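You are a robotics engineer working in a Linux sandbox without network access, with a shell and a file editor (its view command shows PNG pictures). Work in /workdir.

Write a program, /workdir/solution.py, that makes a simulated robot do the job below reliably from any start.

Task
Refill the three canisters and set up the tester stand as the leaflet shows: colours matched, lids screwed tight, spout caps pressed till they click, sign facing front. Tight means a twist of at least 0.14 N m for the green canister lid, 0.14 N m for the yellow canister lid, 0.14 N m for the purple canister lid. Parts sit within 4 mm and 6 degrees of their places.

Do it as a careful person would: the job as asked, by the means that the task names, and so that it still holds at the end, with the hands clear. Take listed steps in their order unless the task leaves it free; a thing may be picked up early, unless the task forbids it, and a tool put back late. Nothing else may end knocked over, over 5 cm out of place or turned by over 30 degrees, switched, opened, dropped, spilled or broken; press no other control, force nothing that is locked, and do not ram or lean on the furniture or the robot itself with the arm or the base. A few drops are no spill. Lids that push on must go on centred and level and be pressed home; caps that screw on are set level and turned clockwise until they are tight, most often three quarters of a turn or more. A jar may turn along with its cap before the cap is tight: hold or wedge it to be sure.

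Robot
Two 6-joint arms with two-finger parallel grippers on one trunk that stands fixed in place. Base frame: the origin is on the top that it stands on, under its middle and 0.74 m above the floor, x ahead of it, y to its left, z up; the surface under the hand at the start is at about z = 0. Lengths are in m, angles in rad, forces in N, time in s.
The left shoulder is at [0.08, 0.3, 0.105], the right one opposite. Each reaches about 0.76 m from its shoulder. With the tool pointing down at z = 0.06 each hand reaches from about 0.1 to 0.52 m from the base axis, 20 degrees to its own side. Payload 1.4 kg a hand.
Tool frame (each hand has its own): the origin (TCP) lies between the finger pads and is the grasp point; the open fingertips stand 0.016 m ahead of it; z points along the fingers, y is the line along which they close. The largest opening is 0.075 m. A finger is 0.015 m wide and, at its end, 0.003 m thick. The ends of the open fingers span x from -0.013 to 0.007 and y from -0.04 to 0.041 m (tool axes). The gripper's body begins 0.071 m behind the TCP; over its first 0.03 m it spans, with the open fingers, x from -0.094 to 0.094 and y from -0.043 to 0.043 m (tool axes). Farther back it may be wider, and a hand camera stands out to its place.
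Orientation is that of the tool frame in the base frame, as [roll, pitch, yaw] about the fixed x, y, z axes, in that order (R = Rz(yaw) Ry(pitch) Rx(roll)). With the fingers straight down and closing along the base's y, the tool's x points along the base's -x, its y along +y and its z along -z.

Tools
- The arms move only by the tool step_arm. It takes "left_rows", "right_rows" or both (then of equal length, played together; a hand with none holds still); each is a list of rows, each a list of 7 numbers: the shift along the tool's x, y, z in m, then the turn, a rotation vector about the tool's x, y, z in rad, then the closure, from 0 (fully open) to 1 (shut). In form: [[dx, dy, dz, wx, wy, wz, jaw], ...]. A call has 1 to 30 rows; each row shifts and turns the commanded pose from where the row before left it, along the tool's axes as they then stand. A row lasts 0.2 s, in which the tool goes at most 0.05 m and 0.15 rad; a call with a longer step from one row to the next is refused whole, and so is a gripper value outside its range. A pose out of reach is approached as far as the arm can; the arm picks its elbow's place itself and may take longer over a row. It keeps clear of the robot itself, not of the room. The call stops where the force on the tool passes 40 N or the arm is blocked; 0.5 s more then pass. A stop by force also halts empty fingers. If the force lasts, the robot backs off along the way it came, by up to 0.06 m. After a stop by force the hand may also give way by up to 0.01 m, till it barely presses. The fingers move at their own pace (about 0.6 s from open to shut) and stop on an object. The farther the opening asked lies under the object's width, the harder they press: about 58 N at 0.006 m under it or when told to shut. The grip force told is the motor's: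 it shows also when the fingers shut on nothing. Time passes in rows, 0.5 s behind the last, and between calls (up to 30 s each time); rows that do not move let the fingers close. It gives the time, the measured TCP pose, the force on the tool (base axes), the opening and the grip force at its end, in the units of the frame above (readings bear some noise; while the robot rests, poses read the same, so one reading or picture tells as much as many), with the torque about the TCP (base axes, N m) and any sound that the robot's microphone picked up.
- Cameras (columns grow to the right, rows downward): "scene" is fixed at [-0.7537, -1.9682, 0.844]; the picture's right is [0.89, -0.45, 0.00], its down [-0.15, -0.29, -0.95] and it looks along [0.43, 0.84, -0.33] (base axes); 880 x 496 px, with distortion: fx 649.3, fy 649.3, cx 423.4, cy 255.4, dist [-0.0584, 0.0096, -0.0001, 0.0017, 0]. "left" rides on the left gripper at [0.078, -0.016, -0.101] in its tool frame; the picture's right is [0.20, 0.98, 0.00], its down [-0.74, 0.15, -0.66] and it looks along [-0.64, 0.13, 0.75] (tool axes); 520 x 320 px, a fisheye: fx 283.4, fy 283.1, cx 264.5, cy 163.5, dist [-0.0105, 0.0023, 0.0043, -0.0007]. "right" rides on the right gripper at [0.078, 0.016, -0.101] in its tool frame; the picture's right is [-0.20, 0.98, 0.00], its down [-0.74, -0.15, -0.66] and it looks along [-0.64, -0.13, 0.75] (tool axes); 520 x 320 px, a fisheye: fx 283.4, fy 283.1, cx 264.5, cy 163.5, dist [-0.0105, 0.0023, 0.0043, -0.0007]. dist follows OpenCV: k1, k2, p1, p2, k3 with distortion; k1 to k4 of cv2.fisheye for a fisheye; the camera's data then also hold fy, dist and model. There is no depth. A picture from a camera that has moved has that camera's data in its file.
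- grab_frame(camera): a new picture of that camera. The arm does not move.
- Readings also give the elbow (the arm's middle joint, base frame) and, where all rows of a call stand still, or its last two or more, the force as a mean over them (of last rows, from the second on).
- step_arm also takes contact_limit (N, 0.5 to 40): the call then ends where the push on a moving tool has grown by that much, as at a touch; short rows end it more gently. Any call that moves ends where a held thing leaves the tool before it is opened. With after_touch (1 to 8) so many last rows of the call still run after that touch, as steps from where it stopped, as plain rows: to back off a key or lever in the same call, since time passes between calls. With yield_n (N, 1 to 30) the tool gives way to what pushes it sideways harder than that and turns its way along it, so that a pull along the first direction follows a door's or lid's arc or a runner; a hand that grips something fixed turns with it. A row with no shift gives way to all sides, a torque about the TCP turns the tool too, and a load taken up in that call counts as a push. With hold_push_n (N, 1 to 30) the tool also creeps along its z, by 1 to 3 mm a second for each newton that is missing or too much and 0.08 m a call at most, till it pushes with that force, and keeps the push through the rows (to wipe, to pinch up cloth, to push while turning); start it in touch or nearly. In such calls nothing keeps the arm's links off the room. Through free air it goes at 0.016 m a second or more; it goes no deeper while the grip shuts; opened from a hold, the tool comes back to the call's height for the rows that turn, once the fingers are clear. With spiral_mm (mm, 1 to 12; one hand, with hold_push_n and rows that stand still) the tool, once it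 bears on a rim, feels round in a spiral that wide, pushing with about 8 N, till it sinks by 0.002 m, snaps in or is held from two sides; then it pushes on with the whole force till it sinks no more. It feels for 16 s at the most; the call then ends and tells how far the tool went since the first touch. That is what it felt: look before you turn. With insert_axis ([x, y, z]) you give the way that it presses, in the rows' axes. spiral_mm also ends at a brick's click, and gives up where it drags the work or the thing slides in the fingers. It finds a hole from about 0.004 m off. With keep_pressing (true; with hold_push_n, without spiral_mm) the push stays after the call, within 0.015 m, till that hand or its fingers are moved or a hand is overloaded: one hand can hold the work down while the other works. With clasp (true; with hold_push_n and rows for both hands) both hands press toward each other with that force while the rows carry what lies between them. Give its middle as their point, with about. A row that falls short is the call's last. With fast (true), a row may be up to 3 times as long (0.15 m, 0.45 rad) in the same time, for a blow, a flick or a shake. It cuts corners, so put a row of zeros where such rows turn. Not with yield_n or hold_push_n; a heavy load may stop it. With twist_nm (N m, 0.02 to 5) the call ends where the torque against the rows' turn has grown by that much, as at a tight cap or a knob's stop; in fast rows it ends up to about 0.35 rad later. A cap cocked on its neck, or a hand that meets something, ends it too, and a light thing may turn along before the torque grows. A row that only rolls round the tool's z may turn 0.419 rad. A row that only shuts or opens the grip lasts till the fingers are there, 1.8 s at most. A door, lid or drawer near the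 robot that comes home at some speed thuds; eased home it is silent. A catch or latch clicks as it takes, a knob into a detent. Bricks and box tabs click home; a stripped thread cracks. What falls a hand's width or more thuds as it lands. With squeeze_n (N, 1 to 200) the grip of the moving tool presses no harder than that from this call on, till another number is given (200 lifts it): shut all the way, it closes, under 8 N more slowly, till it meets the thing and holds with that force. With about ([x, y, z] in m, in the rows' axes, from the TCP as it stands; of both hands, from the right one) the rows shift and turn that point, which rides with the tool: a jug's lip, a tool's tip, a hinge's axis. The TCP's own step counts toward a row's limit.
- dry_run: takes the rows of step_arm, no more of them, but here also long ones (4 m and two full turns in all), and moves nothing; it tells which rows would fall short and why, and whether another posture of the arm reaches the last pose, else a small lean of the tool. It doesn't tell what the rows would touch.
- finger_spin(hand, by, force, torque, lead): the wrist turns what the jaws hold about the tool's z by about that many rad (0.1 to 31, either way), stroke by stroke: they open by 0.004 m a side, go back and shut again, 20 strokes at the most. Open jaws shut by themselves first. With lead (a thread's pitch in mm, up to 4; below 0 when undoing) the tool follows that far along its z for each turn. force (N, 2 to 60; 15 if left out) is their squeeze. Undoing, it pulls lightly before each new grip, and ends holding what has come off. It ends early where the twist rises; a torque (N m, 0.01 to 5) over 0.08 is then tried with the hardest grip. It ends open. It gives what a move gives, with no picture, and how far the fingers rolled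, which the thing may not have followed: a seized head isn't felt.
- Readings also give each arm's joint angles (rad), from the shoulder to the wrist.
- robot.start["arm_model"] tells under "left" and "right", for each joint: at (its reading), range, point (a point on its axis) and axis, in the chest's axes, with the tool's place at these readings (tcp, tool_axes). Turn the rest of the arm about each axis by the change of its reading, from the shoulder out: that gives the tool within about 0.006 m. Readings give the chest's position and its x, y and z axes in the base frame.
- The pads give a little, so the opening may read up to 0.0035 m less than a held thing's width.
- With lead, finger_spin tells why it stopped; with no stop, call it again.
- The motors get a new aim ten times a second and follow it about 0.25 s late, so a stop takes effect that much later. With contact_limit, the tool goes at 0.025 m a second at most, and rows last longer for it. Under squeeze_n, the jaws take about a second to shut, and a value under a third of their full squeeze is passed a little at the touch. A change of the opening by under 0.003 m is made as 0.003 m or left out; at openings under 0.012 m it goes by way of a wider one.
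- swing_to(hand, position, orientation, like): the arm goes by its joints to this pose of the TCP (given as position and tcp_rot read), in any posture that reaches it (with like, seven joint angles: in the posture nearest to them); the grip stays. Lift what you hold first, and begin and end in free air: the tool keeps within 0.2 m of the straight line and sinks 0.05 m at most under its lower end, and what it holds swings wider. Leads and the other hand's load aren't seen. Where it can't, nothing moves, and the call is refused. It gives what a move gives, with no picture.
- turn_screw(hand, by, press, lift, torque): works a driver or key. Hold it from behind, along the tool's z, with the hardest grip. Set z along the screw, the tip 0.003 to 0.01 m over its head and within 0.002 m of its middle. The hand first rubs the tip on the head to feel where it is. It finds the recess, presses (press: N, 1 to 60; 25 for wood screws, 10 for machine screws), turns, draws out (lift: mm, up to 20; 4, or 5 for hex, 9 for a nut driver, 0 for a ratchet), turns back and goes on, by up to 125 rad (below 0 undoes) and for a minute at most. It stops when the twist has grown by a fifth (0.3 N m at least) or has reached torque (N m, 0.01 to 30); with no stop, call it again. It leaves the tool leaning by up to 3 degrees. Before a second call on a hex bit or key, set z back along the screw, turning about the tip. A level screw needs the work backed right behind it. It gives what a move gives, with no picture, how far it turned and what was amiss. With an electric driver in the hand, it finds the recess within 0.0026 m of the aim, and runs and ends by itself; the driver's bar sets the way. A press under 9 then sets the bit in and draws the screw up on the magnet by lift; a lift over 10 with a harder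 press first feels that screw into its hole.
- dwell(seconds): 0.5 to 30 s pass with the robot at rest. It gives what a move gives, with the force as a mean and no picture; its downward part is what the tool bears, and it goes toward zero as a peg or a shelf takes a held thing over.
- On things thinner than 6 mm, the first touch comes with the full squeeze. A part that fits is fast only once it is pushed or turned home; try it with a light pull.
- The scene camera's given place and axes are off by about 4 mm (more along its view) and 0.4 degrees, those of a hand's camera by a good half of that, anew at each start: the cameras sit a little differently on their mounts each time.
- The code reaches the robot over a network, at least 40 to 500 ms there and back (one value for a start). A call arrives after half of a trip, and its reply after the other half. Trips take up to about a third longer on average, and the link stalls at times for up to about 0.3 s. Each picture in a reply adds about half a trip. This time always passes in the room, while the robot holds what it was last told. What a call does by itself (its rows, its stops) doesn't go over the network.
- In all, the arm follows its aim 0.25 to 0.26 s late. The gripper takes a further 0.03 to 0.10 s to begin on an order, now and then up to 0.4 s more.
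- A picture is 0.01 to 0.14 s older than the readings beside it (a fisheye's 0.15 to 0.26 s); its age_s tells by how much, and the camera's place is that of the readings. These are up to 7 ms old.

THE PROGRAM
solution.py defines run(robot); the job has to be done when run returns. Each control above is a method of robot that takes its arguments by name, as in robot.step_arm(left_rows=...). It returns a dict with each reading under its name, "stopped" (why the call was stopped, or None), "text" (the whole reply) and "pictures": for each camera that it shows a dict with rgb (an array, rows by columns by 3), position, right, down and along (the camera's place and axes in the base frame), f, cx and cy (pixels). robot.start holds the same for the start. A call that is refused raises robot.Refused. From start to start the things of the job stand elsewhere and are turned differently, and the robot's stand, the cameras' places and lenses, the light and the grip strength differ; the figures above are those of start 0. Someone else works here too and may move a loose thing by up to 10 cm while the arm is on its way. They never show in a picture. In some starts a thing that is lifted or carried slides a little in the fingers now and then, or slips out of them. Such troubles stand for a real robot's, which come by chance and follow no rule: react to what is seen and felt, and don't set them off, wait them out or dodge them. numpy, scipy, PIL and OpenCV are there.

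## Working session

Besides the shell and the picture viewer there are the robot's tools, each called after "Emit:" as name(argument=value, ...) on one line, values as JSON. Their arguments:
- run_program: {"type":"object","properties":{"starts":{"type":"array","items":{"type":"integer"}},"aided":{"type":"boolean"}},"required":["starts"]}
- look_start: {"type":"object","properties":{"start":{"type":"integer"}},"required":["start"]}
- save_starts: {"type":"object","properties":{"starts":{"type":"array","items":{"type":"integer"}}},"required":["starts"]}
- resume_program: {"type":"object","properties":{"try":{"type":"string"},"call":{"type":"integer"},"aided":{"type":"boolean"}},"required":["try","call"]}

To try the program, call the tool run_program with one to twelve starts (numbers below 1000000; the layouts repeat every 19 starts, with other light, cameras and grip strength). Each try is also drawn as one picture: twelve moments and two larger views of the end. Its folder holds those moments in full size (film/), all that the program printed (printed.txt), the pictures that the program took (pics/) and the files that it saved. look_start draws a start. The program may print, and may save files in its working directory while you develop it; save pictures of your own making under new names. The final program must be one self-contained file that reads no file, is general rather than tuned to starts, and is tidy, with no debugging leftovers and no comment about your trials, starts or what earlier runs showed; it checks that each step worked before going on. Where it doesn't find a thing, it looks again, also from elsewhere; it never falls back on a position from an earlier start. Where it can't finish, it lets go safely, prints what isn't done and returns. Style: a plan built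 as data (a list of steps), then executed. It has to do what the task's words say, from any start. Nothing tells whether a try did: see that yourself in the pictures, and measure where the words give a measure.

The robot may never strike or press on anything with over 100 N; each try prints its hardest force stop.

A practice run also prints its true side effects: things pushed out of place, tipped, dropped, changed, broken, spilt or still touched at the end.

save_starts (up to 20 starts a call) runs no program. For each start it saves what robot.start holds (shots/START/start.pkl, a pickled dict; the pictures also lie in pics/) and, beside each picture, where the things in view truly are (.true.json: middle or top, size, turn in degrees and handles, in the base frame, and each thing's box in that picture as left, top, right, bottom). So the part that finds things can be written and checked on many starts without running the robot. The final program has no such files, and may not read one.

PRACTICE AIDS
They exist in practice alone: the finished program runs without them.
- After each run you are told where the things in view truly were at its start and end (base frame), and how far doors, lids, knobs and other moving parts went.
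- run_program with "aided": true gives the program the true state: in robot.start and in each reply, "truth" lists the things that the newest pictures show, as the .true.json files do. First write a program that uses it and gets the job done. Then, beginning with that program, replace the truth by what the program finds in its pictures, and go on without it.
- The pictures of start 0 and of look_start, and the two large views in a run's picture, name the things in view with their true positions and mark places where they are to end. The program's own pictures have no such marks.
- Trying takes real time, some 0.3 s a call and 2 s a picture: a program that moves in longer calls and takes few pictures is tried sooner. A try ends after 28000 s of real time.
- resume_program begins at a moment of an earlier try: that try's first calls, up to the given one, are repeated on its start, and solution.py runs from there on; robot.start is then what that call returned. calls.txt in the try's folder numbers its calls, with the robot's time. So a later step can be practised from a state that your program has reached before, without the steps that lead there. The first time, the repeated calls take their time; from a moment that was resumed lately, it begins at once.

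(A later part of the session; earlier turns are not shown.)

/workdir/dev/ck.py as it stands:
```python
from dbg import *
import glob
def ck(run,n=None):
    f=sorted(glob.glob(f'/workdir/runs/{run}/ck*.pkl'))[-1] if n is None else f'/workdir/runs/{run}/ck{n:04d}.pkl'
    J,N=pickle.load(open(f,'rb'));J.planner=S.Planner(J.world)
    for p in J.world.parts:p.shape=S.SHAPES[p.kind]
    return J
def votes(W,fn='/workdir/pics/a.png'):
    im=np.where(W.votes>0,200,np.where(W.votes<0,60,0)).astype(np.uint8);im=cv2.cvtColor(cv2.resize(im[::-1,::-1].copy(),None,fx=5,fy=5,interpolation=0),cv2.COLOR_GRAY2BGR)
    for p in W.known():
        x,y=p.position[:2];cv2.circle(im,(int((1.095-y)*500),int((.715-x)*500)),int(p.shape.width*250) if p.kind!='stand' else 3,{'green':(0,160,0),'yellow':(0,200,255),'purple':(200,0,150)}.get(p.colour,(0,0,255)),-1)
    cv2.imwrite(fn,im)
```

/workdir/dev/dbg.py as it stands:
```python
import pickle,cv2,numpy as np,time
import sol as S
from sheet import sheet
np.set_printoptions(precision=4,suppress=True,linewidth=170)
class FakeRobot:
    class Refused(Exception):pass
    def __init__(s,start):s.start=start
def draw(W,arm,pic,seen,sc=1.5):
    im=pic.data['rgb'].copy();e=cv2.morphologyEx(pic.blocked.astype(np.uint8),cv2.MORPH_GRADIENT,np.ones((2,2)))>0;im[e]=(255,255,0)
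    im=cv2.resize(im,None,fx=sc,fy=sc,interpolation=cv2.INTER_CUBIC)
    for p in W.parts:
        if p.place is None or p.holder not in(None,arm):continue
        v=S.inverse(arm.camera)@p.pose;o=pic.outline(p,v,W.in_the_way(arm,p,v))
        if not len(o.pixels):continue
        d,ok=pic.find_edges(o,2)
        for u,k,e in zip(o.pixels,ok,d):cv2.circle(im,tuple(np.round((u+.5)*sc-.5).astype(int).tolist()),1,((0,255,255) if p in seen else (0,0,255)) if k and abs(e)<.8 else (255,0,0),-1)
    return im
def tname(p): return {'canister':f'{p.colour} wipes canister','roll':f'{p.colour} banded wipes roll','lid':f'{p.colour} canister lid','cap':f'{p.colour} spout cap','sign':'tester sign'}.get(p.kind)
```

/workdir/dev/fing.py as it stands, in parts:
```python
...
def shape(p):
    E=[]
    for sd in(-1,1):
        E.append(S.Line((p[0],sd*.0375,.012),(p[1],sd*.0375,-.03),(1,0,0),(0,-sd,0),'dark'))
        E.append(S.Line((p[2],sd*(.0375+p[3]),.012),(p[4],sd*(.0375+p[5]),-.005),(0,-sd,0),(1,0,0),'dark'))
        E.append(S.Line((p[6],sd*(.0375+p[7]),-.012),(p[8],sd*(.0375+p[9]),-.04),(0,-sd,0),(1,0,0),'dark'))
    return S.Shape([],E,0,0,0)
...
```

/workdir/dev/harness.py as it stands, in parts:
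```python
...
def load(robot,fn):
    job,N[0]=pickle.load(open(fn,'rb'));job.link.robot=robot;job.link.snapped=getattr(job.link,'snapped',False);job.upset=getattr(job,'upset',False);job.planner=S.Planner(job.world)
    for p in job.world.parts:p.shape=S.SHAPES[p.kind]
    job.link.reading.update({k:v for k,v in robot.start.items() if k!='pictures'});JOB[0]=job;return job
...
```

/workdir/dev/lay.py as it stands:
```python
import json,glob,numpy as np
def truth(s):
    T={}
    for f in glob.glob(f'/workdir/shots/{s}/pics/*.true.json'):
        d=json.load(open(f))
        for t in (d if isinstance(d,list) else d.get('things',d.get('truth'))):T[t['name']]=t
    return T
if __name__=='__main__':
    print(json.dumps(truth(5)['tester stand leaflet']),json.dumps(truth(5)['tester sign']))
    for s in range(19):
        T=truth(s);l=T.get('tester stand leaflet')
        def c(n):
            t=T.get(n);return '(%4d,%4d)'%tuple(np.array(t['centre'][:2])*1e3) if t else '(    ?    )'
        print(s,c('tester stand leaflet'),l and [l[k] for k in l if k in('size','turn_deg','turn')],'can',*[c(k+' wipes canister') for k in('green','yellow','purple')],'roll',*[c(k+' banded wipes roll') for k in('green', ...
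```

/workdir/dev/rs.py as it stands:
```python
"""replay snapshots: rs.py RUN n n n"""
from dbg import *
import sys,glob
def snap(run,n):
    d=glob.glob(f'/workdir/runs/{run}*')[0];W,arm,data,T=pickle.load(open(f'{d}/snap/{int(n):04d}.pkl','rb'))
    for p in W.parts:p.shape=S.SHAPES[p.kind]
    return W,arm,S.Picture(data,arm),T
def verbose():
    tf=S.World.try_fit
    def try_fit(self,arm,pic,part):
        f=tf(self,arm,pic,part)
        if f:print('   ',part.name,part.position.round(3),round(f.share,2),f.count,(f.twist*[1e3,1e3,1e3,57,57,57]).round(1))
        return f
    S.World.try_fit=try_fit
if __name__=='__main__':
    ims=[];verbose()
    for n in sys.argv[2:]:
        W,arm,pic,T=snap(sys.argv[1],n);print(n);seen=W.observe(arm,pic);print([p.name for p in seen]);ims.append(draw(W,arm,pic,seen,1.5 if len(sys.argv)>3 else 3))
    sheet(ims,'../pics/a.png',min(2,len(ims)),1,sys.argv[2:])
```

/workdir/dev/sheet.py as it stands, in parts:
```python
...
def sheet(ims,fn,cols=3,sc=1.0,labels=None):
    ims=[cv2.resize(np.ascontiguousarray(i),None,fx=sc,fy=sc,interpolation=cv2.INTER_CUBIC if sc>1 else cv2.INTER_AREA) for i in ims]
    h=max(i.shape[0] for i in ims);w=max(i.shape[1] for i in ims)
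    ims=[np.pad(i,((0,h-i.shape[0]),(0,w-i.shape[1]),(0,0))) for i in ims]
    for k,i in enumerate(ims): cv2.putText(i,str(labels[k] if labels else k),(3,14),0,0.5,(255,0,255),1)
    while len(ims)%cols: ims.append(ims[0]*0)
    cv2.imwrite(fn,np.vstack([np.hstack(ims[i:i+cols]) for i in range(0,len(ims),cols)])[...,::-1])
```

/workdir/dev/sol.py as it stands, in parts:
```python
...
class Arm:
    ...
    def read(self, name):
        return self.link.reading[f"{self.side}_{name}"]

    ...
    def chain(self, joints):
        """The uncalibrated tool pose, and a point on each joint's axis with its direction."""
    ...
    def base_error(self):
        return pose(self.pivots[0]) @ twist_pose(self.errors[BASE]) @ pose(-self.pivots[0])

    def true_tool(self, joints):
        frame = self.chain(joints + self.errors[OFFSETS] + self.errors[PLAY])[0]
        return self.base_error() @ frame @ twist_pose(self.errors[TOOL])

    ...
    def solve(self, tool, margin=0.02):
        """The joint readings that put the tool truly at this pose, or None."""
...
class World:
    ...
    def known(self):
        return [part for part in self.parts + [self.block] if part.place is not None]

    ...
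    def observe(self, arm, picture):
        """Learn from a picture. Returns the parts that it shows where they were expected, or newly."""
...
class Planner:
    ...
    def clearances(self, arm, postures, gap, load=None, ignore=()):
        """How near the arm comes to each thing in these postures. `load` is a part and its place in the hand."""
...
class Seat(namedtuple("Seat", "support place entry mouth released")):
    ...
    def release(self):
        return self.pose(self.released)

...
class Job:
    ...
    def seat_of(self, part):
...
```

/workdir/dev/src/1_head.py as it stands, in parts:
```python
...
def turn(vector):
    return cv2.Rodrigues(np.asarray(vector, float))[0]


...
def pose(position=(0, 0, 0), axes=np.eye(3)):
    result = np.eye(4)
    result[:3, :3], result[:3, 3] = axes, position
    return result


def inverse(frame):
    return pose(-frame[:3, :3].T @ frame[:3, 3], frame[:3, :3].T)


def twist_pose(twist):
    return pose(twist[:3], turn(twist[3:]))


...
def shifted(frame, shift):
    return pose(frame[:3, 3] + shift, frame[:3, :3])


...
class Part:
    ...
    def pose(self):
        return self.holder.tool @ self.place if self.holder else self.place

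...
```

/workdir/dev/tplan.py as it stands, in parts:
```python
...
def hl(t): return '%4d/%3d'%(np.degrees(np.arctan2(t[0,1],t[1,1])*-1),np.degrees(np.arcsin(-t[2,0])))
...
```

```bash
cd /workdir; grep -A40 "== place \['red sign\|== place \['sign" runs/025_start7/trace.txt | grep -v travel | sed 's/\[ sta[^]]*\]//' | cut -c1-170; echo; grep -A9 "== place \['purple lid" runs/025_start4/trace.txt | cut -c1-170; echo; grep -A12 "== place \['purple roll" runs/025_start2/trace.txt | cut -c1-170
```

```text
== place ['sign'] after call 513 t=727
#515 look l d1.7/0.50  true[0.2, 0.429, 0.028] tilt0
#516 ace/take/approach/move 2 l p[208. 424.4 58. ] F[1. 0. 3.] M[-0.01, 0.04, -0.02] g39.8/0.1 
#517 ke/approach/steer/move 1 l p[207.4 424.3 54.5] F[ 1. -0. 1.] M[-0.04, -0.01, -0.04] g39.8/0.1 
#518 look l d0.1/0.09  true[0.2, 0.429, 0.028] tilt0
#519 lace/take/grip/set_gap 1 {'squeeze_n': 40} l p[207. 424.3 54.2] F[ 0. -0. 1.] M[0.0, 0.0, 0.02] g2.0/34.9 
#520 ttempt/place/take/move 1 l p[205.2 422.6 85.2] F[-1. -1. -2.] M[-0.01, -0.04, 0.01] g2.0/34.7 
#521 look l d0.7/0.25  held[-2.3 0.  6.6] true[0.197, 0.427, 0.059] tilt1
   REFIT sign False
#523 put_down/slot_in/press 1 l p[280.3 324.9 80.4] F[-0. 1. 2.] M[0.0, 0.08, -0.06] g2.0/35.6 
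#524 look l d1.2/0.35  seat[ 1.2 0.6 24.5] tilt[ 0.3 -0.2] held[-2.3 0.  6.6] true[0.271, 0.331, 0.054] tilt0
   REFIT sign False
#525 own/slot_in/steer/move 1 l p[277. 324.7 69.7] F[2. 0. 1.] M[-0.03, 0.07, -0.01] g2.0/35.1 
#526 own/slot_in/steer/move 1 l p[276. 325.  69.6] F[ 0. -0. -1.] M[0.01, 0.04, 0.01] g2.0/35.2 
#527 /put_down/slot_in/move 1 l p[281.4 326.9 65. ] F[ 2. -0. 5.] M[-0.03, 0.06, 0.02] g2.0/34.9 
#528 put_down/slot_in/press 2 l p[277.8 331.  71.5] F[ 0. 0. -1.] M[-0.04, 0.04, -0.01] g2.0/35.3 
#529 look l d0.2/0.13  seat[-1.5 9.6 16.2] tilt[ 1. -5.1] held[-2.3 -0.  6.8] true[0.269, 0.338, 0.046] tilt5
   REFIT sign False
#530 own/slot_in/steer/move 1 l p[281.2 332.5 76.6] F[-0. -0. -3.] M[-0.03, -0.05, 0.02] g2.0/34.7 
#531 /put_down/slot_in/move 27 l p[271.5 323.3 55.9] F[-3. -0. -1.] M[-0.04, 0.0, 0.03] g2.0/35.4 
#532 look l d0.4/0.10  seat[-7.3 -3.2 0.1] tilt[0.9 0.6] held[-2.3 -0.  6.8] true[0.263, 0.327, 0.029] tilt1
#533 ut_down/let_go/set_gap 1 l p[276. 324.6 55.4] F[-1. -0. -0.] M[-0.02, 0.04, 0.0] g17.2/0.0 
#534 look l d0.1/0.06  seat[ 0. -0. -0.] tilt[-0. -0.] true[0.261, 0.328, 0.029] tilt2
#535 e/put_down/let_go/move 1 l p[277.2 325.1 89.9] F[-0. 0. -1.] M[0.01, -0.06, 0.0] g17.2/0.1 
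#536 look l d0.6/0.12  seat[ 0. -0. -0.] tilt[-0. -0.] true[0.225, 0.327, 0.012] tilt69
== straighten ['sign'] after call 536 t=757
== stand_back [] after call 536 t=757

== place ['purple lid'] after call 345 t=476
#346 ake/approach/go/travel 20 l p[319.5 256.4 73.1] F[ 2. -1. 1.] M[-0.02, 0.04, -0.04] g74.9/0.0 
#347 look l d0.5/0.05 [ sta glid plid] true[0.321, 0.252, 0.012] tilt0
#348 ace/take/approach/move 2 l p[315.7 258.7 20.2] F[ 0. -1. 1.] M[0.03, 0.04, -0.01] g74.9/0.0 
#349 ke/approach/steer/move 1 l p[316.7 260.  15.5] F[ 1. -2. 2.] M[0.05, 0.04, 0.0] g74.9/0.1 
#350 look l d0.3/0.08 [ sta plid] true[0.321, 0.252, 0.012] tilt0
#351 lace/take/grip/set_gap 1 {'squeeze_n': 20} l p[317.1 260.5 15.6] F[-2. 0. 2.] M[-0.02, -0.03, -0.03] g60.6/16.6 
#352 ttempt/place/take/move 2 l p[313. 261.1 56.3] F[-1. 0. -1.] M[-0.03, -0.05, 0.03] g60.6/17.1 
#353 look l d0.5/0.09 [ sta glid plid] held[-0.2 0.1 5.6] true[0.318, 0.255, 0.052] tilt1
!! TROUBLE there is nowhere to put the purple lid

== place ['purple roll'] after call 173 t=286
#174 ake/approach/go/travel 15 r p[ 167.4 -307.4 143.8] F[ 0. -0. 2.] M[0.04, -0.05, 0.06] g72.0/0.1 
#175 look r d0.4/0.58 [ sta ycan pcan prol gcap ycap] true[0.172, -0.31, 0.051] tilt0
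#176 ace/take/approach/move 2 r p[ 160.6 -308.6  87. ] F[ 1. -0. 2.] M[0.02, 0.04, 0.01] g72.0/0.1 
#177 ke/approach/steer/move 1 r p[ 163.2 -308.8  81.5] F[1. 2. 3.] M[0.01, 0.03, -0.03] g72.0/0.1 
#178 look r d0.9/0.52 [ sta ycan gcap ycap] true[0.172, -0.31, 0.051] tilt0
!! TROUBLE the purple roll is not where it was
Mishap: the purple roll is not where it was
#179 e/attempt/recover/move 2 r p[ 161.7 -309.3 137.5] F[-1. 2. -2.] M[-0.03, -0.07, -0.04] g72.0/0.0 
#180 ew_from/go/park/travel 13 r p[ 308.6 -327.  389.1] F[-0. -0. -3.] M[0.0, 0.01, -0.02] g72.0/0.0 
#181 nd/view_from/go/travel 19 l p[150.9 57.1 216.4] F[ 0. 2. -1.] M[0.0, 0.01, -0.03] g66.6/0.1 
#182 look l d0.3/0.13 [ sta ylid plid gcan pcan]
#183 nd/view_from/go/travel 30 l p[186.6 29.7 370.9] F[-0. -1. 3.] M[0.05, -0.05, -0.01] g66.6/0.0 
```

```bash
cd /workdir/dev; cat >> rs.py <<'E'
E
python - <<'E'
from rs import *
verbose();ims=[]
for run,n in (('025_start7',515),('025_start7',521),('025_start7',529),('025_start2',178)):
    W,arm,pic,T=snap(run,n);print(run,n);seen=W.observe(arm,pic);print([p.name for p in seen]);ims.append(draw(W,arm,pic,seen,1.5))
sheet(ims,'../pics/a.png',2,1,['515','521','529','178'])
E
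```

```text
025_start7 515
    stand [ 0.344  0.327 -0.   ] 0.97 86 [ 0.7  1.  -0.3 -0.3 -0.   0.2]
    green lid [0.344 0.422 0.092] 0.84 37 [-0.4  0.1 -0.2 -0.  -0.   0.1]
    green canister [0.344 0.421 0.007] 0.31 5 [ 0.1  0.  -0.   0.   0.  -0. ]
    sign [0.209 0.427 0.005] 1.0 21 [ 0.3  0.1 -0.1  0.   0.  -0. ]
['stand', 'green lid', 'sign']
025_start7 521
    stand [ 0.344  0.327 -0.   ] 0.97 92 [-1.1 -1.1 -0.7 -0.3  0.2 -0. ]
    green lid [0.344 0.422 0.092] 0.84 26 [-0.2  0.1  0.2 -0.  -0.   0. ]
    green canister [0.344 0.421 0.007] 0.25 4 [-0.1  0.1 -0.  -0.  -0.   0. ]
['stand', 'green lid']
025_start7 529
    stand [ 0.344  0.327 -0.   ] 0.81 72 [ 0.3 -0.3 -0.1  0.  -0.1 -0.1]
    yellow lid [0.343 0.328 0.093] 0.94 50 [ 0.5 -0.1 -0.  -0.1  0.1 -0.1]
['stand', 'yellow lid']
025_start2 178
    stand [ 0.333 -0.174 -0.001] 0.9 161 [ 0.7 -1.5 -2.3  0.2  0.7 -0.3]
    yellow canister [ 0.332 -0.175  0.007] 0.64 34 [-0.   0.  -0.8 -0.   0.  -0. ]
    purple roll [ 0.167 -0.31   0.   ] 0.48 66 [-0.4  0.   0.3 -0.1 -0.  -0. ]
    green cap [ 0.326 -0.389 -0.   ] 0.8 35 [-0.7 -0.4 -0.3  0.   0.  -0.1]
    yellow cap [ 0.312 -0.474 -0.   ] 0.84 61 [-0.8 -0.4  0.1 -0.  -0.1 -0.1]
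    purple lid [ 0.173 -0.306  0.   ] 0.0 0 [0. 0. 0. 0. 0. 0.]
    purple roll [ 0.168 -0.303  0.   ] 0.47 65 [-1.2 -7.6  0.5 -0.1 -0.   0. ]
['stand', 'yellow canister', 'green cap', 'yellow cap']
```

View /workdir/pics/a.png

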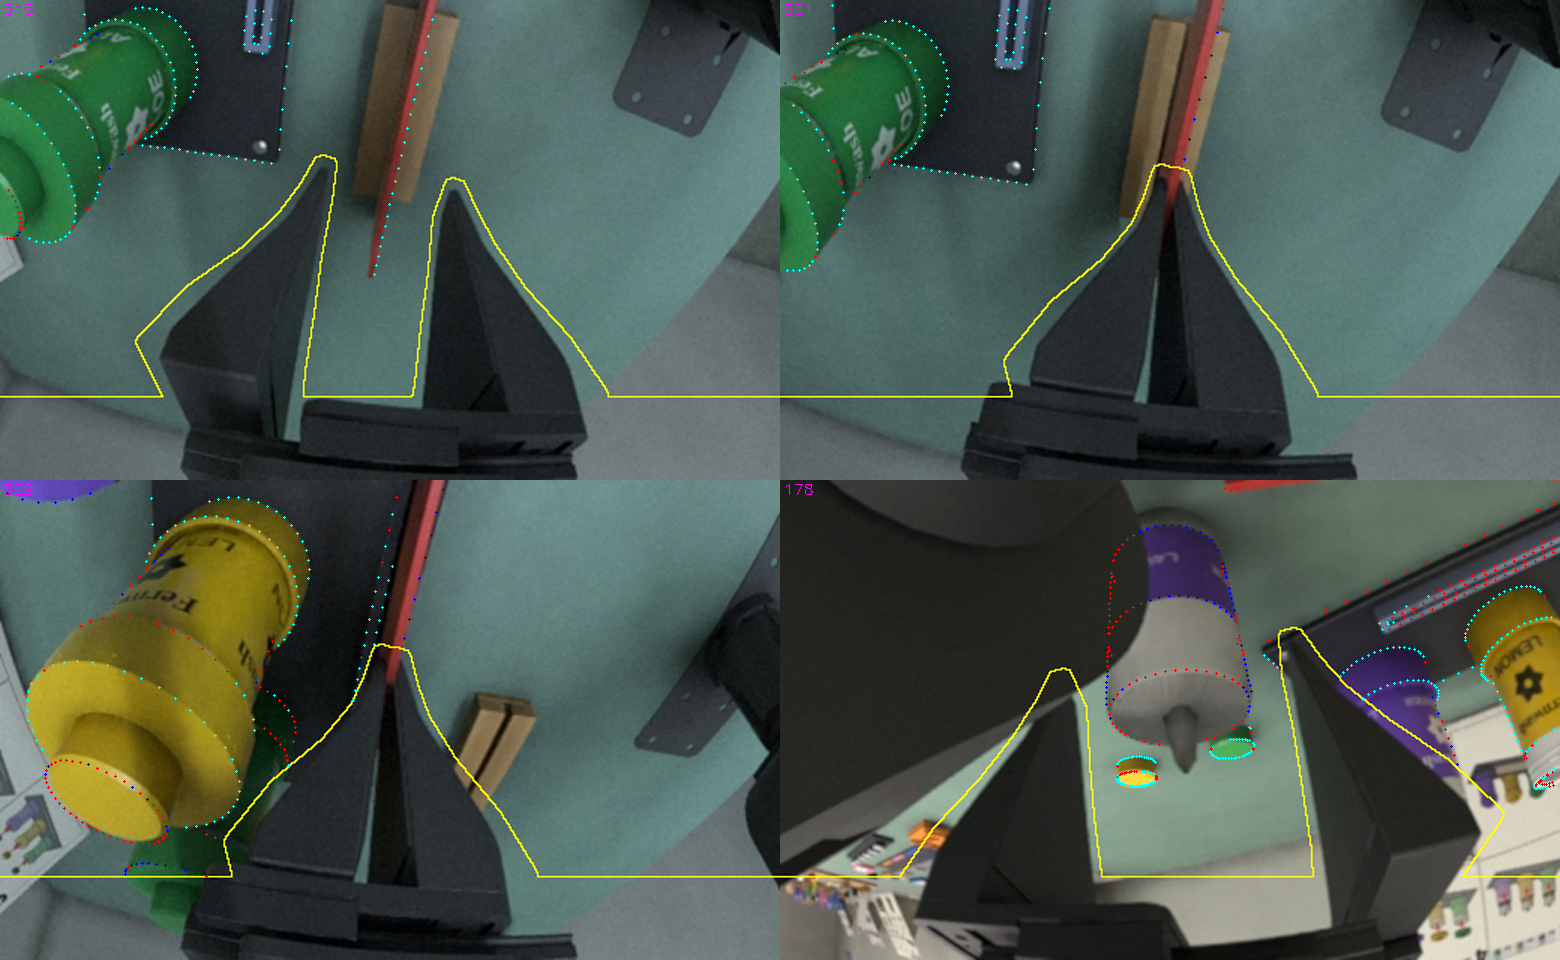

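```bash
cd /workdir/dev; cat > t3.py <<'E'
from ck import *
from tplan import hl
import sys
def names(P,ign):
    n=['bench','wall','leaflet','pole','self']
    for p in P.world.known():
        if not p.holder and p not in ign:n+=[p.name]*len(p.shape.solids)
    return n
for run in sys.argv[1:]:
    J=ck(run);W=J.world;P=J.planner;arm=[a for a in J.arms if a.load][0];p=arm.load;seat=J.seat_of(p);print(run,arm.side,hl(arm.tool),p.name)
    N=names(P,[p])
    for yaw in S.HEADINGS:
        t=seat.release()@S.pose(axes=S.turn(S.UP*yaw))@S.inverse(p.place);q=[arm.solve(S.shifted(t,S.UP*h),0) for h in(0,seat.entry-seat.released)]
        if q[0] is None or q[1] is None:continue
        c=np.minimum(P.clearances(arm,[q[0]],.075,ignore=[p]+J.arms),P.clearances(arm,[q[1]],.075,(p,p.place),[p]+J.arms));print('  ',hl(t),N[c.argmin()],round(c.min()*1e3,1))
E
python t3.py 025_start4 025_start8 025_start11 | head -40
```

```text
025_start4 left  -15/  0 purple lid
025_start8 left    0/  0 purple lid
025_start11 left   15/ -1 purple lid
```

```bash
cd /workdir/dev; python - <<'E'
from ck import *
from tplan import hl
for run in('025_start4','025_start8','025_start11'):
    J=ck(run);W=J.world;P=J.planner;arm=[a for a in J.arms if a.load][0];p=arm.load;seat=J.seat_of(p);print(run,seat.pose()[:3,3],np.degrees(seat.pose()[:2,2]).round(1),arm.errors[:6].round(3))
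    for yaw in S.HEADINGS:
        t=seat.release()@S.pose(axes=S.turn(S.UP*yaw))@S.inverse(p.place);q=[arm.solve(S.shifted(t,S.UP*h),-.1) for h in(0,seat.entry-seat.released)]
        if q[0] is None or q[1] is None:continue
        sl=[np.minimum(k-arm.limits[:,0],arm.limits[:,1]-k) for k in q];print(hl(t),[(int(k.argmin()),float(k.min().round(3))) for k in sl],end=';')
    print()
E
ls ../runs/025_start4/ck03*
```

```text
025_start4 [ 0.3363 -0.0577  0.0977] [0.2 0.1] [-0.019 -0.003  0.006  0.023 -0.06  -0.05 ]
-179/  0 [(5, -0.018), (3, -0.064)];
025_start8 [ 0.3406 -0.0575  0.0978] [0.1 0.2] [ 0.009  0.004  0.004 -0.074  0.027 -0.047]

025_start11 [ 0.3458 -0.0654  0.0979] [-0.1  0.1] [-0.019  0.007  0.006 -0.045 -0.08   0.036]

../runs/025_start4/ck0345.pkl
../runs/025_start4/ck0355.pkl
```

```bash
cd /workdir; cat > dev/tr.sh <<'E'
#!/bin/bash
# tr.sh RUN from to : compact trace
awk -v a=$2 -v b=$3 '/^#/{n=substr($1,2)+0} n>=a&&n<=b' /workdir/runs/$1/trace.txt | grep -vE "/travel|^Mishap" | sed -E 's/#([0-9]+) [a-z_\/]*\/([a-z_]+\/[a-z_]+) /#\1 \2 /; s/ M\[[^]]*\]//; s/stops so far.*N //' | cut -c1-${4:-160}
E
chmod +x dev/tr.sh; dev/tr.sh 025_start18 92 128; echo; dev/tr.sh 025_start18 133 158 | grep -E "look|contact|TROU"; echo; dev/tr.sh 025_start7 88 100
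```

```text
#92 let_go/set_gap 1 l p[337.9 122.9 81.9] F[1. 1. 1.] g66.4/0.0 head pan, tilt: [0.099, 1.033]
#93 look l d1.1/0.16 [ sta ylid gcan ycan yrol] seat[-0.  0.3 1.1] tilt[ 0.2 -0.3] true[0.336, 0.13, 0.056] tilt0
#94 let_go/move 2 l p[336.8 126.7 132.5] F[ 0. 1. -3.] g66.4/0.0 head pan, tilt: [0.099, 1.033]
#95 look l d0.7/0.12 [ sta ylid gcan ycan yrol] seat[0.3 0.2 1.4] tilt[ 0.1 -0.2] true[0.336, 0.13, 0.056] tilt0
== place ['purple canister'] after call 95 t=180
#97 look l d1.6/0.41 [gcan pcan] true[0.388, 0.333, 0.05] tilt0
#98 approach/move 2 l p[388.5 327.1 85.5] F[-0. -1. 2.] g74.6/0.0 head pan, tilt: [0.099, 1.033]
#99 steer/move 1 l p[387.4 328.7 79.5] F[2. 0. 2.] g74.6/0.0 head pan, tilt: [0.099, 1.033]
#100 steer/move 1 l p[387.4 330.2 79. ] F[ 2. -1. 0.] g74.6/0.1 head pan, tilt: [0.099, 1.033]
#101 look l d0.8/0.16 [ sta plid gcan pcan] true[0.388, 0.333, 0.05] tilt0
#102 steer/move 1 l p[387.4 329.7 80.5] F[3. 0. 1.] g74.6/0.1 head pan, tilt: [0.099, 1.033]
#103 steer/move 1 l p[387.5 329.8 81. ] F[-1. -0. -1.] g74.6/0.1 head pan, tilt: [0.099, 1.033]
#104 grip/set_gap 1 {'squeeze_n': 18} l p[387.5 329.8 81.6] F[1. 0. 1.] g52.4/13.5 head pan, tilt: [0.099, 1.033]
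#105 take/move 2 l p[390.4 330.6 143.1] F[-2. -1. -2.] g52.1/14.8 head pan, tilt: [0.099, 1.033]
#106 look l d0.2/0.04 [gcan pcan] held[-0.2 -0.1 1.9] true[0.391, 0.335, 0.112] tilt0
#108 look l d2.5/0.37 [ sta ycan pcan grol yrol ycap] seat[ 4.  2.5 40.5] tilt[0.4 0.6] held[-0.1 -0.1 1.8] true[0.342, 0.036, 0.092] tilt2
#109 steer/move 1 l p[338.  30.2 113.6] F[ 0. -0. 1.] g52.1/14.7 head pan, tilt: [0.099, 1.033]
#110 steer/move 1 l p[336.8 31.8 110.1] F[-1. 2. -1.] g52.1/14.8 head pan, tilt: [0.099, 1.033]
#111 look l d0.1/0.07 [ sta ycan pcan grol yrol ycap] seat[-1.5 -0.7 27.8] tilt[ 0.5 -0.2] held[-0.1 -0.2 1.8] true[0.337, 0.032, 0.079] tilt2
#112 steer/move 1 l p[337.3 32.3 110.1] F[ 1. -1. 0.] g52.1/15.1 head pan, tilt: [0.099, 1.033]
#113 insert/move 1 {'contact_limit': 10} l p[335.4 34.7 87.4] F[ 3. -2. 5.] g52.1/14.8 head pan, tilt: [0.099, 1.033]
#114 look l d0.5/0.09 [ sta ycan pcan grol yrol ycap] seat[-1.9 1.8 5. ] tilt[-0.5 0.3] held[-0.2 -0.1 2. ] true[0.336, 0.035, 0.056] tilt1
#115 insert/move 1 {'contact_limit': 10} l p[334.8 34.8 86.8] F[ 1. -0. 6.] g52.1/14.7 head pan, tilt: [0.099, 1.033]
#116 look l d0.4/0.11 [ sta ycan pcan grol yrol ycap] seat[-1.7 1.7 4.7] tilt[-0.5 0.2] held[-0.3 -0.1 2.3] true[0.336, 0.035, 0.056] tilt1
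#117 insert/move 1 {'contact_limit': 10} l p[334.9 34.  87.4] F[-3. 4. 6.] g52.1/15.1 head pan, tilt: [0.099, 1.033]
#118 look l d0.4/0.04 [ sta ycan pcan grol yrol ycap] seat[-1.7 1.5 4.6] tilt[-0.3 0. ] held[-0.4 -0.  2.4] true[0.336, 0.035, 0.056] tilt1
#119 insert/move 1 {'contact_limit': 10} l p[335.7 35.3 87.2] F[-5. 4. 10.] g52.1/14.6 head pan, tilt: [0.099, 1.033]
#120 look l d0.6/0.22 [ sta ycan pcan grol yrol ycap] seat[-1.6 1.6 4.5] tilt[-0.2 -0. ] held[-0.4 -0.  2.6] true[0.336, 0.035, 0.056] tilt1
!! TROUBLE the purple canister does not go into its place
#121 recover/move 2 l p[342.8 29. 116.8] F[-3. 2. -2.] g52.1/14.6 head pan, tilt: [0.099, 1.033]
#123 look l d0.2/0.04 [ sta ycan pcan grol yrol ycap] seat[ 6.5 -5.5 27.5] tilt[ 0.1 -0.4] held[-0.5 -0.  2.6] true[0.344, 0.028, 0.081] tilt1
#124 steer/move 1 l p[341.  29.4 110.3] F[ 3. -2. 8.] g52.1/15.2 head pan, tilt: [0.099, 1.033]
#125 steer/move 1 l p[337.4 33.1 110.2] F[ 0. -0. 1.] g52.1/15.2 head pan, tilt: [0.099, 1.033]
#126 look l d0.8/0.08 [ sta ycan pcan grol yrol ycap] seat[ 0.3 -0.8 26.7] tilt[-0.  0.1] held[-0.6 0.  2.7] true[0.337, 0.032, 0.079] tilt0
#127 steer/move 1 l p[336.7 32.7 109.5] F[-2. 0. 1.] g52.1/15.1 head pan, tilt: [0.099, 1.033]
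#128 steer/move 1 l p[335.6 34. 106.3] F[-4. 4. -1.] g52.1/15.0 head pan, tilt: [0.099, 1.033]

#134 look l d1.0/0.14 [ sta ycan pcan grol yrol ycap] seat[-2.1 0.5 1.4] tilt[ 0.4 -0.1] true[0.335, 0.034, 0.056] tilt0
#136 look l d3.0/0.45 [grol pcap] true[0.271, -0.239, 0.051] tilt0
#139 look l d1.2/0.19 [grol pcap] true[0.271, -0.239, 0.051] tilt0
#143 look l d0.9/0.19 [grol yrol pcap] held[-0.4 0.1 7. ] true[0.269, -0.236, 0.121] tilt1
#145 insert/move 2 {'contact_limit': 10} l p[369.4 208.4 174.2] F[ 1. -2. 10.] g43.1/12.8 head pan, tilt: [0.099, 1.033]
#146 look l d4.4/1.10 [pcan yrol] held[-0.4 0.1 7. ] true[0.367, 0.209, 0.156] tilt13
#147 insert/move 2 {'contact_limit': 10} l p[367.7 208.7 167.5] F[-1. 0. 0.] g43.1/12.1 head pan, tilt: [0.099, 1.033] stopped in row 2 (left hand): the force o
#148 look l d0.9/0.37 [ycan pcan yrol] held[-0.4 0.1 7. ] true[0.366, 0.212, 0.156] tilt8
#149 insert/move 2 {'contact_limit': 10} l p[363.7 210.7 163.4] F[ 1. -1. 6.] g42.9/11.8 head pan, tilt: [0.099, 1.033]
#150 look l d0.9/0.28 [ycan pcan yrol] held[-0.4 0.1 7. ] true[0.363, 0.214, 0.155] tilt8
#151 insert/move 2 {'contact_limit': 10} l p[358.3 214.1 153.6] F[-0. 0. 1.] g43.1/13.0 head pan, tilt: [0.099, 1.033] stopped in row 2 (left hand): the force o
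#152 look l d1.0/0.37 [gcan ycan pcan yrol] held[-0.4 0.1 7. ] true[0.358, 0.217, 0.156] tilt1
!! TROUBLE the green roll does not go into its place
#155 look l d0.2/0.05 [ycan pcan yrol] seat[-10.6 -1.7 100.3] tilt[3.1 0.6] held[-0.4 0.1 7. ] true[0.329, 0.228, 0.195] tilt11
#158 look l d0.5/0.16 [ycan pcan yrol] seat[ -2.  1.6 101.9] tilt[ 0.2 -0.3] held[-0.4 0.1 7. ] true[0.334, 0.228, 0.196] tilt8

#88 look l d0.9/0.07 [ sta ycan ycap] seat[-0.3 0.1 1.6] tilt[-0.9 -0.1] true[0.337, 0.33, 0.056] tilt0
#89 let_go/move 2 l p[339.8 327.6 132.6] F[-1. 0. -3.] g67.1/0.1 
#90 look l d0.4/0.10 [ sta ylid gcan ycan ycap] seat[-0.1 0.2 1.9] tilt[-1. -0.2] true[0.337, 0.33, 0.056] tilt0
== place ['purple canister'] after call 90 t=155
#92 look l d0.6/0.21 [glid plid] true[0.409, 0.58, 0.05] tilt0
!! TROUBLE the purple canister is not where it was
#93 recover/move 2 l p[383.9 532.9 201.9] F[-4. -3. -4.] g74.9/0.0 
#95 look l d0.5/0.17 [ sta glid ylid plid gcan pcan] true[0.409, 0.58, 0.05] tilt0
#97 look l d1.4/0.33 [glid pcan] true[0.409, 0.58, 0.05] tilt0
#98 approach/move 2 l p[420.8 577.1 87.5] F[2. 3. 2.] g74.9/0.0 
#99 steer/move 1 l p[414.1 573.8 75.2] F[3. 3. 2.] g74.9/0.0 
#100 steer/move 1 l p[414.7 574.4 82.2] F[2. 2. 1.] g74.9/0.0 
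```

```bash
cd /workdir; sed -i 's/s\/stops so far.\*N \/\//s\/stops so far.*N \/\/; s\/head pan[^]]*\\]\/\//' dev/tr.sh; grep -E "^#(14[0-7]|15[3-4]) " runs/025_start18/trace.txt | sed 's/head pan[^]]*\]//' | cut -c1-330; cd dev; python - <<'E'
from rs import *
verbose();ims=[]
for run,n in (('025_start18',101),('025_start18',106),('025_start18',143),('025_start18',146)):
    W,arm,pic,T=snap(run,n);print(run,n);seen=W.observe(arm,pic);print([p.name for p in seen]);ims.append(draw(W,arm,pic,seen,1.5))
sheet(ims,'../pics/a.png',2,1,['101','106','143','146'])
E
```

```text
#140 ke/approach/steer/move 1 l p[ 267.9 -235.9  80.8] F[-1. 3. -2.] M[-0.08, 0.01, 0.0] g72.2/0.1 
#141 lace/take/grip/set_gap 1 {'squeeze_n': 14} l p[ 268. -235.6  81.5] F[ 1. -2. 0.] M[-0.02, 0.01, -0.03] g43.1/14.0 
#142 ttempt/place/take/move 2 l p[ 266.8 -233.  153.1] F[-4. 6. -5.] M[-0.07, -0.04, 0.0] g43.1/13.8 
#143 look l d0.9/0.19 [grol yrol pcap] held[-0.4 0.1 7. ] true[0.269, -0.236, 0.121] tilt1
#144 ace/put_down/go/travel 26 l p[340.9 213.2 183.1] F[ 2. -2. 1.] M[0.01, 0.05, -0.03] g43.1/13.0 
#145 e/put_down/insert/move 2 {'contact_limit': 10} l p[369.4 208.4 174.2] F[ 1. -2. 10.] M[-0.03, -0.06, -0.01] g43.1/12.8 
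#146 look l d4.4/1.10 [pcan yrol] held[-0.4 0.1 7. ] true[0.367, 0.209, 0.156] tilt13
#147 e/put_down/insert/move 2 {'contact_limit': 10} l p[367.7 208.7 167.5] F[-1. 0. 0.] M[-0.06, -0.05, 0.02] g43.1/12.1  stopped in row 2 (left hand): the force on the tool changed by as much as was asked; the commanded pose now lies on the row's line, as far along as the tool got
#153 e/attempt/recover/move 2 l p[352.7 217.4 199.7] F[-2. -0. -4.] M[-0.02, -0.07, 0.05] g42.9/11.9 
#154 ace/put_down/go/travel 2 l p[328.5 225.6 191. ] F[-1. -0. -3.] M[-0.02, -0.05, -0.02] g42.9/12.6 
025_start18 101
    stand [ 0.338  0.127 -0.   ] 0.88 23 [-0.3  0.4 -0.6 -0.   0.1  0. ]
    purple lid [0.292 0.424 0.   ] 0.96 26 [ 0.4 -0.   0.   0.  -0.  -0.1]
    green canister [0.338 0.221 0.006] 0.84 57 [-0.3  0.4 -0.9 -0.1  0.  -0. ]
    purple canister [ 0.391  0.329 -0.   ] 0.73 128 [-0.1 -0.2  0.1  0.1 -0.1 -0. ]
    green roll [0.624 0.041 0.   ] 0.08 10 [-25.3   3.5   0.1   0.   -0.   -0. ]
    yellow roll [0.631 0.003 0.   ] 0.23 17 [ 14.4 -30.7   0.1  -0.   -0.   -0. ]
    yellow lid [0.587 0.401 0.   ] 0.19 11 [  4.  -16.4   0.   -0.    0.   -0. ]
    yellow roll [0.556 0.392 0.   ] 0.15 12 [-10.  -16.5   0.    0.    0.   -0. ]
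    yellow cap [0.593 0.403 0.   ] 0.19 14 [58.6 24.7  0.  -0.   0.  -0. ]
    purple roll [0.612 0.099 0.   ] 0.17 17 [ 3.  11.4 -0.1 -0.   0.   0. ]
['stand', 'purple lid', 'green canister', 'purple canister']
025_start18 106
    green canister [0.338 0.221 0.006] 0.87 45 [ 0.2  0.6 -0.3 -0.  -0.   0. ]
    purple canister [0.394 0.331 0.061] 0.73 85 [-1.2 -0.1  5.1  0.1 -1.5 -0. ]
    green lid [0.622 0.042 0.   ] 0.09 8 [ 4.6 22.3 -0.  -0.  -0.   0. ]
    green roll [0.598 0.062 0.   ] 0.15 21 [-30.    5.9   0.1   0.   -0.   -0. ]
    green cap [0.627 0.038 0.   ] 0.32 23 [ 7.4  3.9 -0.  -0.  -0.   0. ]
    green lid [0.634 0.156 0.   ] 0.31 15 [17.8 15.6 -0.1  0.   0.   0. ]
    green roll [0.61  0.167 0.   ] 0.07 8 [ -4.1 -13.4   0.1   0.   -0.   -0. ]
    yellow lid [0.629 0.003 0.   ] 0.12 11 [ 9.1 21.3 -0.   0.   0.   0. ]
    yellow roll [0.603 0.027 0.   ] 0.14 21 [-32.7  11.3  -0.3  -0.    0.   -0. ]
    yellow cap [ 0.633 -0.001  0.   ] 0.36 27 [  0.1 -10.2   0.   -0.   -0.   -0. ]
    yellow lid [0.627 0.125 0.   ] 0.18 17 [  0.6 -18.2  -0.1  -0.    0.   -0. ]
    yellow roll [0.604 0.138 0.   ] 0.17 24 [ -2.6 -14.2  -0.2  -0.1   0.   -0. ]
    purple lid [0.612 0.098 0.   ] 0.15 14 [-12.8  28.4  -0.    0.   -0.    0. ]
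    purple roll [0.59  0.114 0.   ] 0.14 20 [  3.5 -17.5  -0.1  -0.    0.   -0. ]
    purple lid [ 0.634 -0.035  0.   ] 0.15 14 [ 5.7 18.8  0.  -0.  -0.   0. ]
    purple roll [ 0.608 -0.008  0.   ] 0.15 14 [  3.  -24.5   0.    0.   -0.   -0. ]
    purple cap [ 0.639 -0.04   0.   ] 0.35 26 [  1.1 -11.5   0.1  -0.   -0.   -0. ]
['green canister', 'purple canister']
025_start18 143
    green roll [ 0.269 -0.238  0.074] 0.63 67 [-0.1  0.1  0.9 -0.2  0.1  0. ]
    yellow roll [ 0.459 -0.141 -0.   ] 0.85 17 [ 0.7 -2.1  2.1 -0.3 -0.2 -0.1]
    purple cap [ 0.268 -0.312 -0.   ] 0.9 18 [-0.2 -0.2  0.5 -0.1  0.   0. ]
    yellow lid [ 0.287 -0.536  0.   ] 0.24 22 [-21.6  24.   -0.1  -0.   -0.   -0.1]
['green roll', 'yellow roll', 'purple cap']
025_start18 146
    green canister [0.338 0.221 0.006] 0.25 9 [ 3.5 -0.8  3.2  0.1 -0.5 -0.2]
    purple canister [0.335 0.033 0.007] 1.0 44 [-3.   1.7 -5.8 -0.2  0.7  0.3]
    green roll [0.394 0.197 0.104] 0.18 19 [-0.6  0.7 -0.7  0.1  0.1  0. ]
    yellow roll [ 0.459 -0.141 -0.   ] 0.86 77 [ 0.2  0.1  0.1 -0.1 -0.1  0. ]
    yellow lid [0.568 0.417 0.   ] 0.18 17 [10.  25.1  0.3  0.  -0.  -0. ]
    yellow lid [0.657 0.3   0.   ] 0.21 19 [-8.3 16.   0.   0.   0.   0. ]
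    purple roll [ 0.646 -0.004  0.   ] 0.06 9 [-30.1   1.9  -0.    0.   -0.   -0. ]
['purple canister', 'yellow roll']
```

View /workdir/pics/a.png

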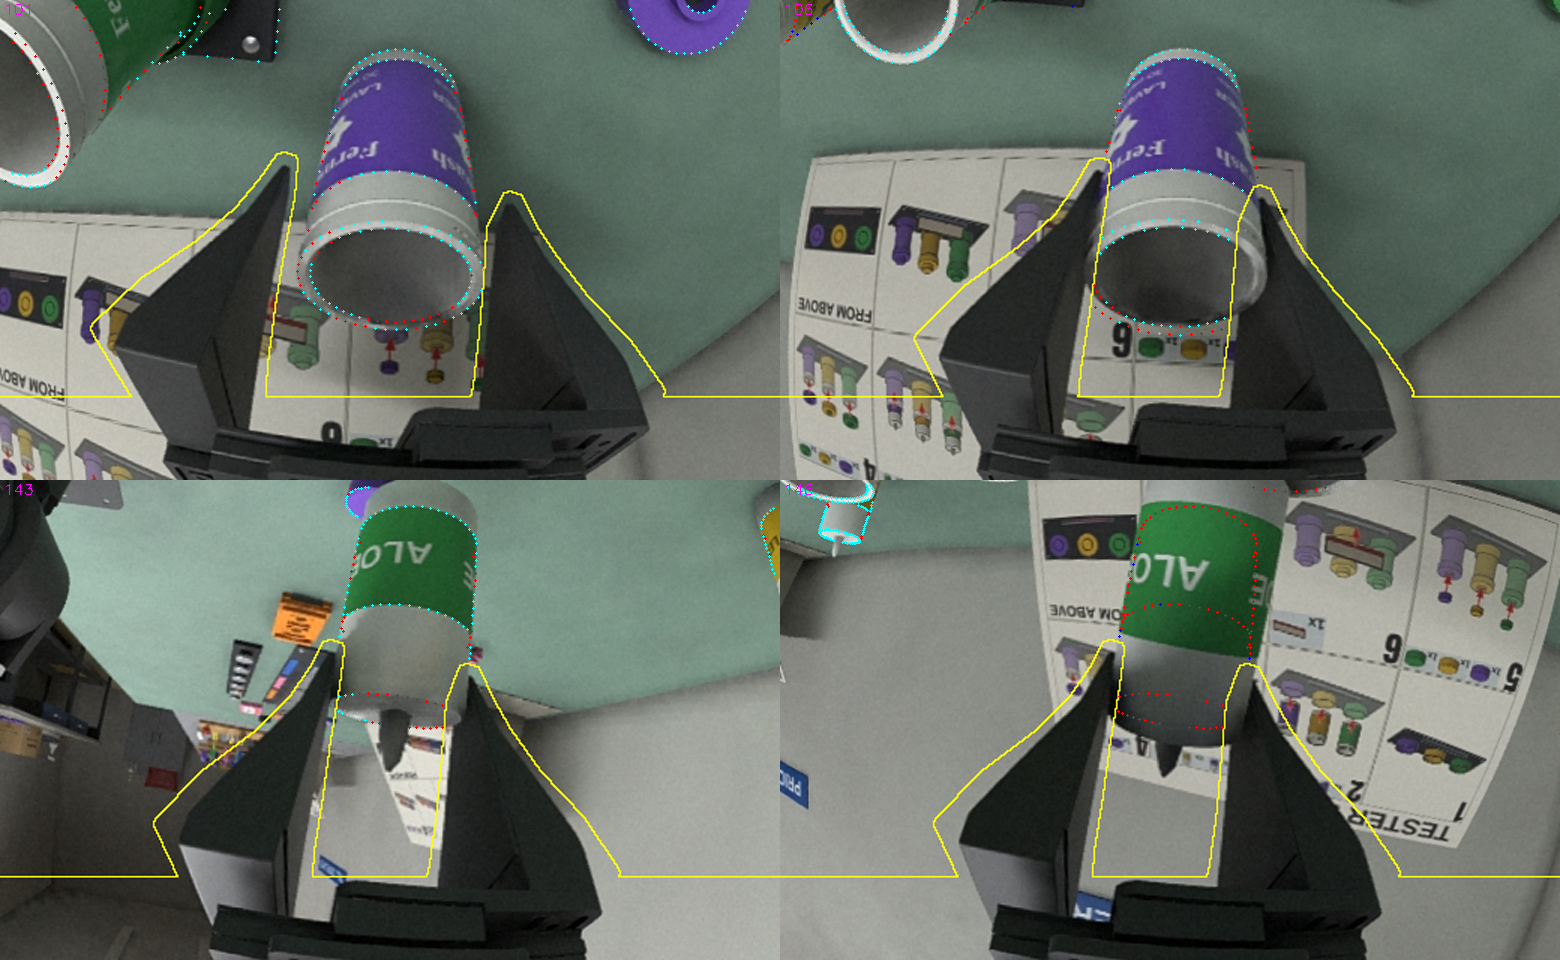

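```bash
cd /workdir/dev; cat > sag.py <<'E'
from ck import *
import sys,glob,re
for d in sorted(glob.glob(f'/workdir/runs/{sys.argv[1]}_*')):
    run=d.split('/')[-1];J=ck(run);K=pickle.load(open(d+'/klog.pkl','rb'));A={a.side:a for a in J.arms}
    tv={int(m) for m in re.findall(r'#(\d+) \S*/travel',open(d+'/trace.txt').read())};E=[]
    for n,side,q,qa,err,*_ in K:
        if n in tv and n+1 not in tv and qa is not None:
            a=A[side];qa=qa+err[S.OFFSETS]+err[S.PLAY];E.append([n,*((a.chain(q)[0]-a.chain(qa)[0])[:3,3]*1e3)])
    E=np.array(E);i=E[:,3].argsort()[:3];print(run,len(E),'z mean %.1f sd %.1f'%(E[:,3].mean(),E[:,3].std()),'worst',E[i][:,[0,3]].round().tolist(),'xy rms %.1f max %.1f'%(np.sqrt((E[:,1:3]**2).sum(1).mean()),np.hypot(E[:,1],E[:,2]).max()))
E
python sag.py 025; grep -E "^#(144) " ../runs/025_start18/trace.txt | cut -c1-50; python - <<'E'
from ck import *
import pickle
L=pickle.load(open('/workdir/runs/025_start18/log.pkl','rb'));W,arm,data,T=pickle.load(open('/workdir/runs/025_start18/snap/0143.pkl','rb'))
rows=[l for l in L if l[0]==144][0][2]['left_rows'];aim=arm.aim.copy();p=arm.load
for r in rows:
    aim=aim@S.twist_pose(np.array(r[:6]));t=arm.base_error()@aim@S.twist_pose(arm.errors[S.TOOL]);q=arm.solve(t,-1)+arm.errors[S.OFFSETS]+arm.errors[S.PLAY]
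    P=arm.true_tool(q)@p.place
    print((P[:3,3]*1e3).round().astype(int).tolist(),end=' ')
E
```

```text
025_start11 39 z mean 0.0 sd 3.7 worst [[43.0, -7.0], [16.0, -7.0], [142.0, -6.0]] xy rms 3.3 max 6.1
025_start18 55 z mean -1.2 sd 5.7 worst [[135.0, -26.0], [144.0, -18.0], [122.0, -11.0]] xy rms 3.9 max 11.8
025_start2 50 z mean 2.1 sd 3.6 worst [[33.0, -8.0], [14.0, -6.0], [12.0, -4.0]] xy rms 3.5 max 8.1
025_start3 51 z mean 0.5 sd 3.6 worst [[191.0, -8.0], [335.0, -8.0], [33.0, -6.0]] xy rms 3.1 max 6.4
025_start4 39 z mean 0.4 sd 3.6 worst [[43.0, -7.0], [142.0, -6.0], [93.0, -5.0]] xy rms 3.4 max 9.0
025_start6 57 z mean 0.5 sd 3.5 worst [[16.0, -8.0], [43.0, -7.0], [401.0, -6.0]] xy rms 2.8 max 6.7
025_start7 55 z mean 0.6 sd 3.5 worst [[44.0, -8.0], [537.0, -7.0], [17.0, -6.0]] xy rms 3.4 max 8.9
025_start8 39 z mean 0.7 sd 3.3 worst [[16.0, -8.0], [43.0, -7.0], [206.0, -3.0]] xy rms 3.4 max 7.8
#144 ace/put_down/go/travel 26 l p[340.9 213.2 183
[285, -223, 80] [300, -207, 88] [313, -191, 96] [326, -174, 103] [338, -156, 109] [348, -137, 115] [358, -118, 121] [366, -99, 126] [373, -80, 130] [379, -60, 134] [384, -41, 138] [387, -21, 141] [390, -1, 143] [391, 19, 145] [392, 38, 146] [391, 57, 147] [390, 76, 147] [387, 94, 146] [384, 112, 145] [379, 129, 143] [374, 146, 141] [369, 163, 138] [362, 178, 134] [355, 193, 130] [348, 207, 126] [340, 221, 121] 
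```

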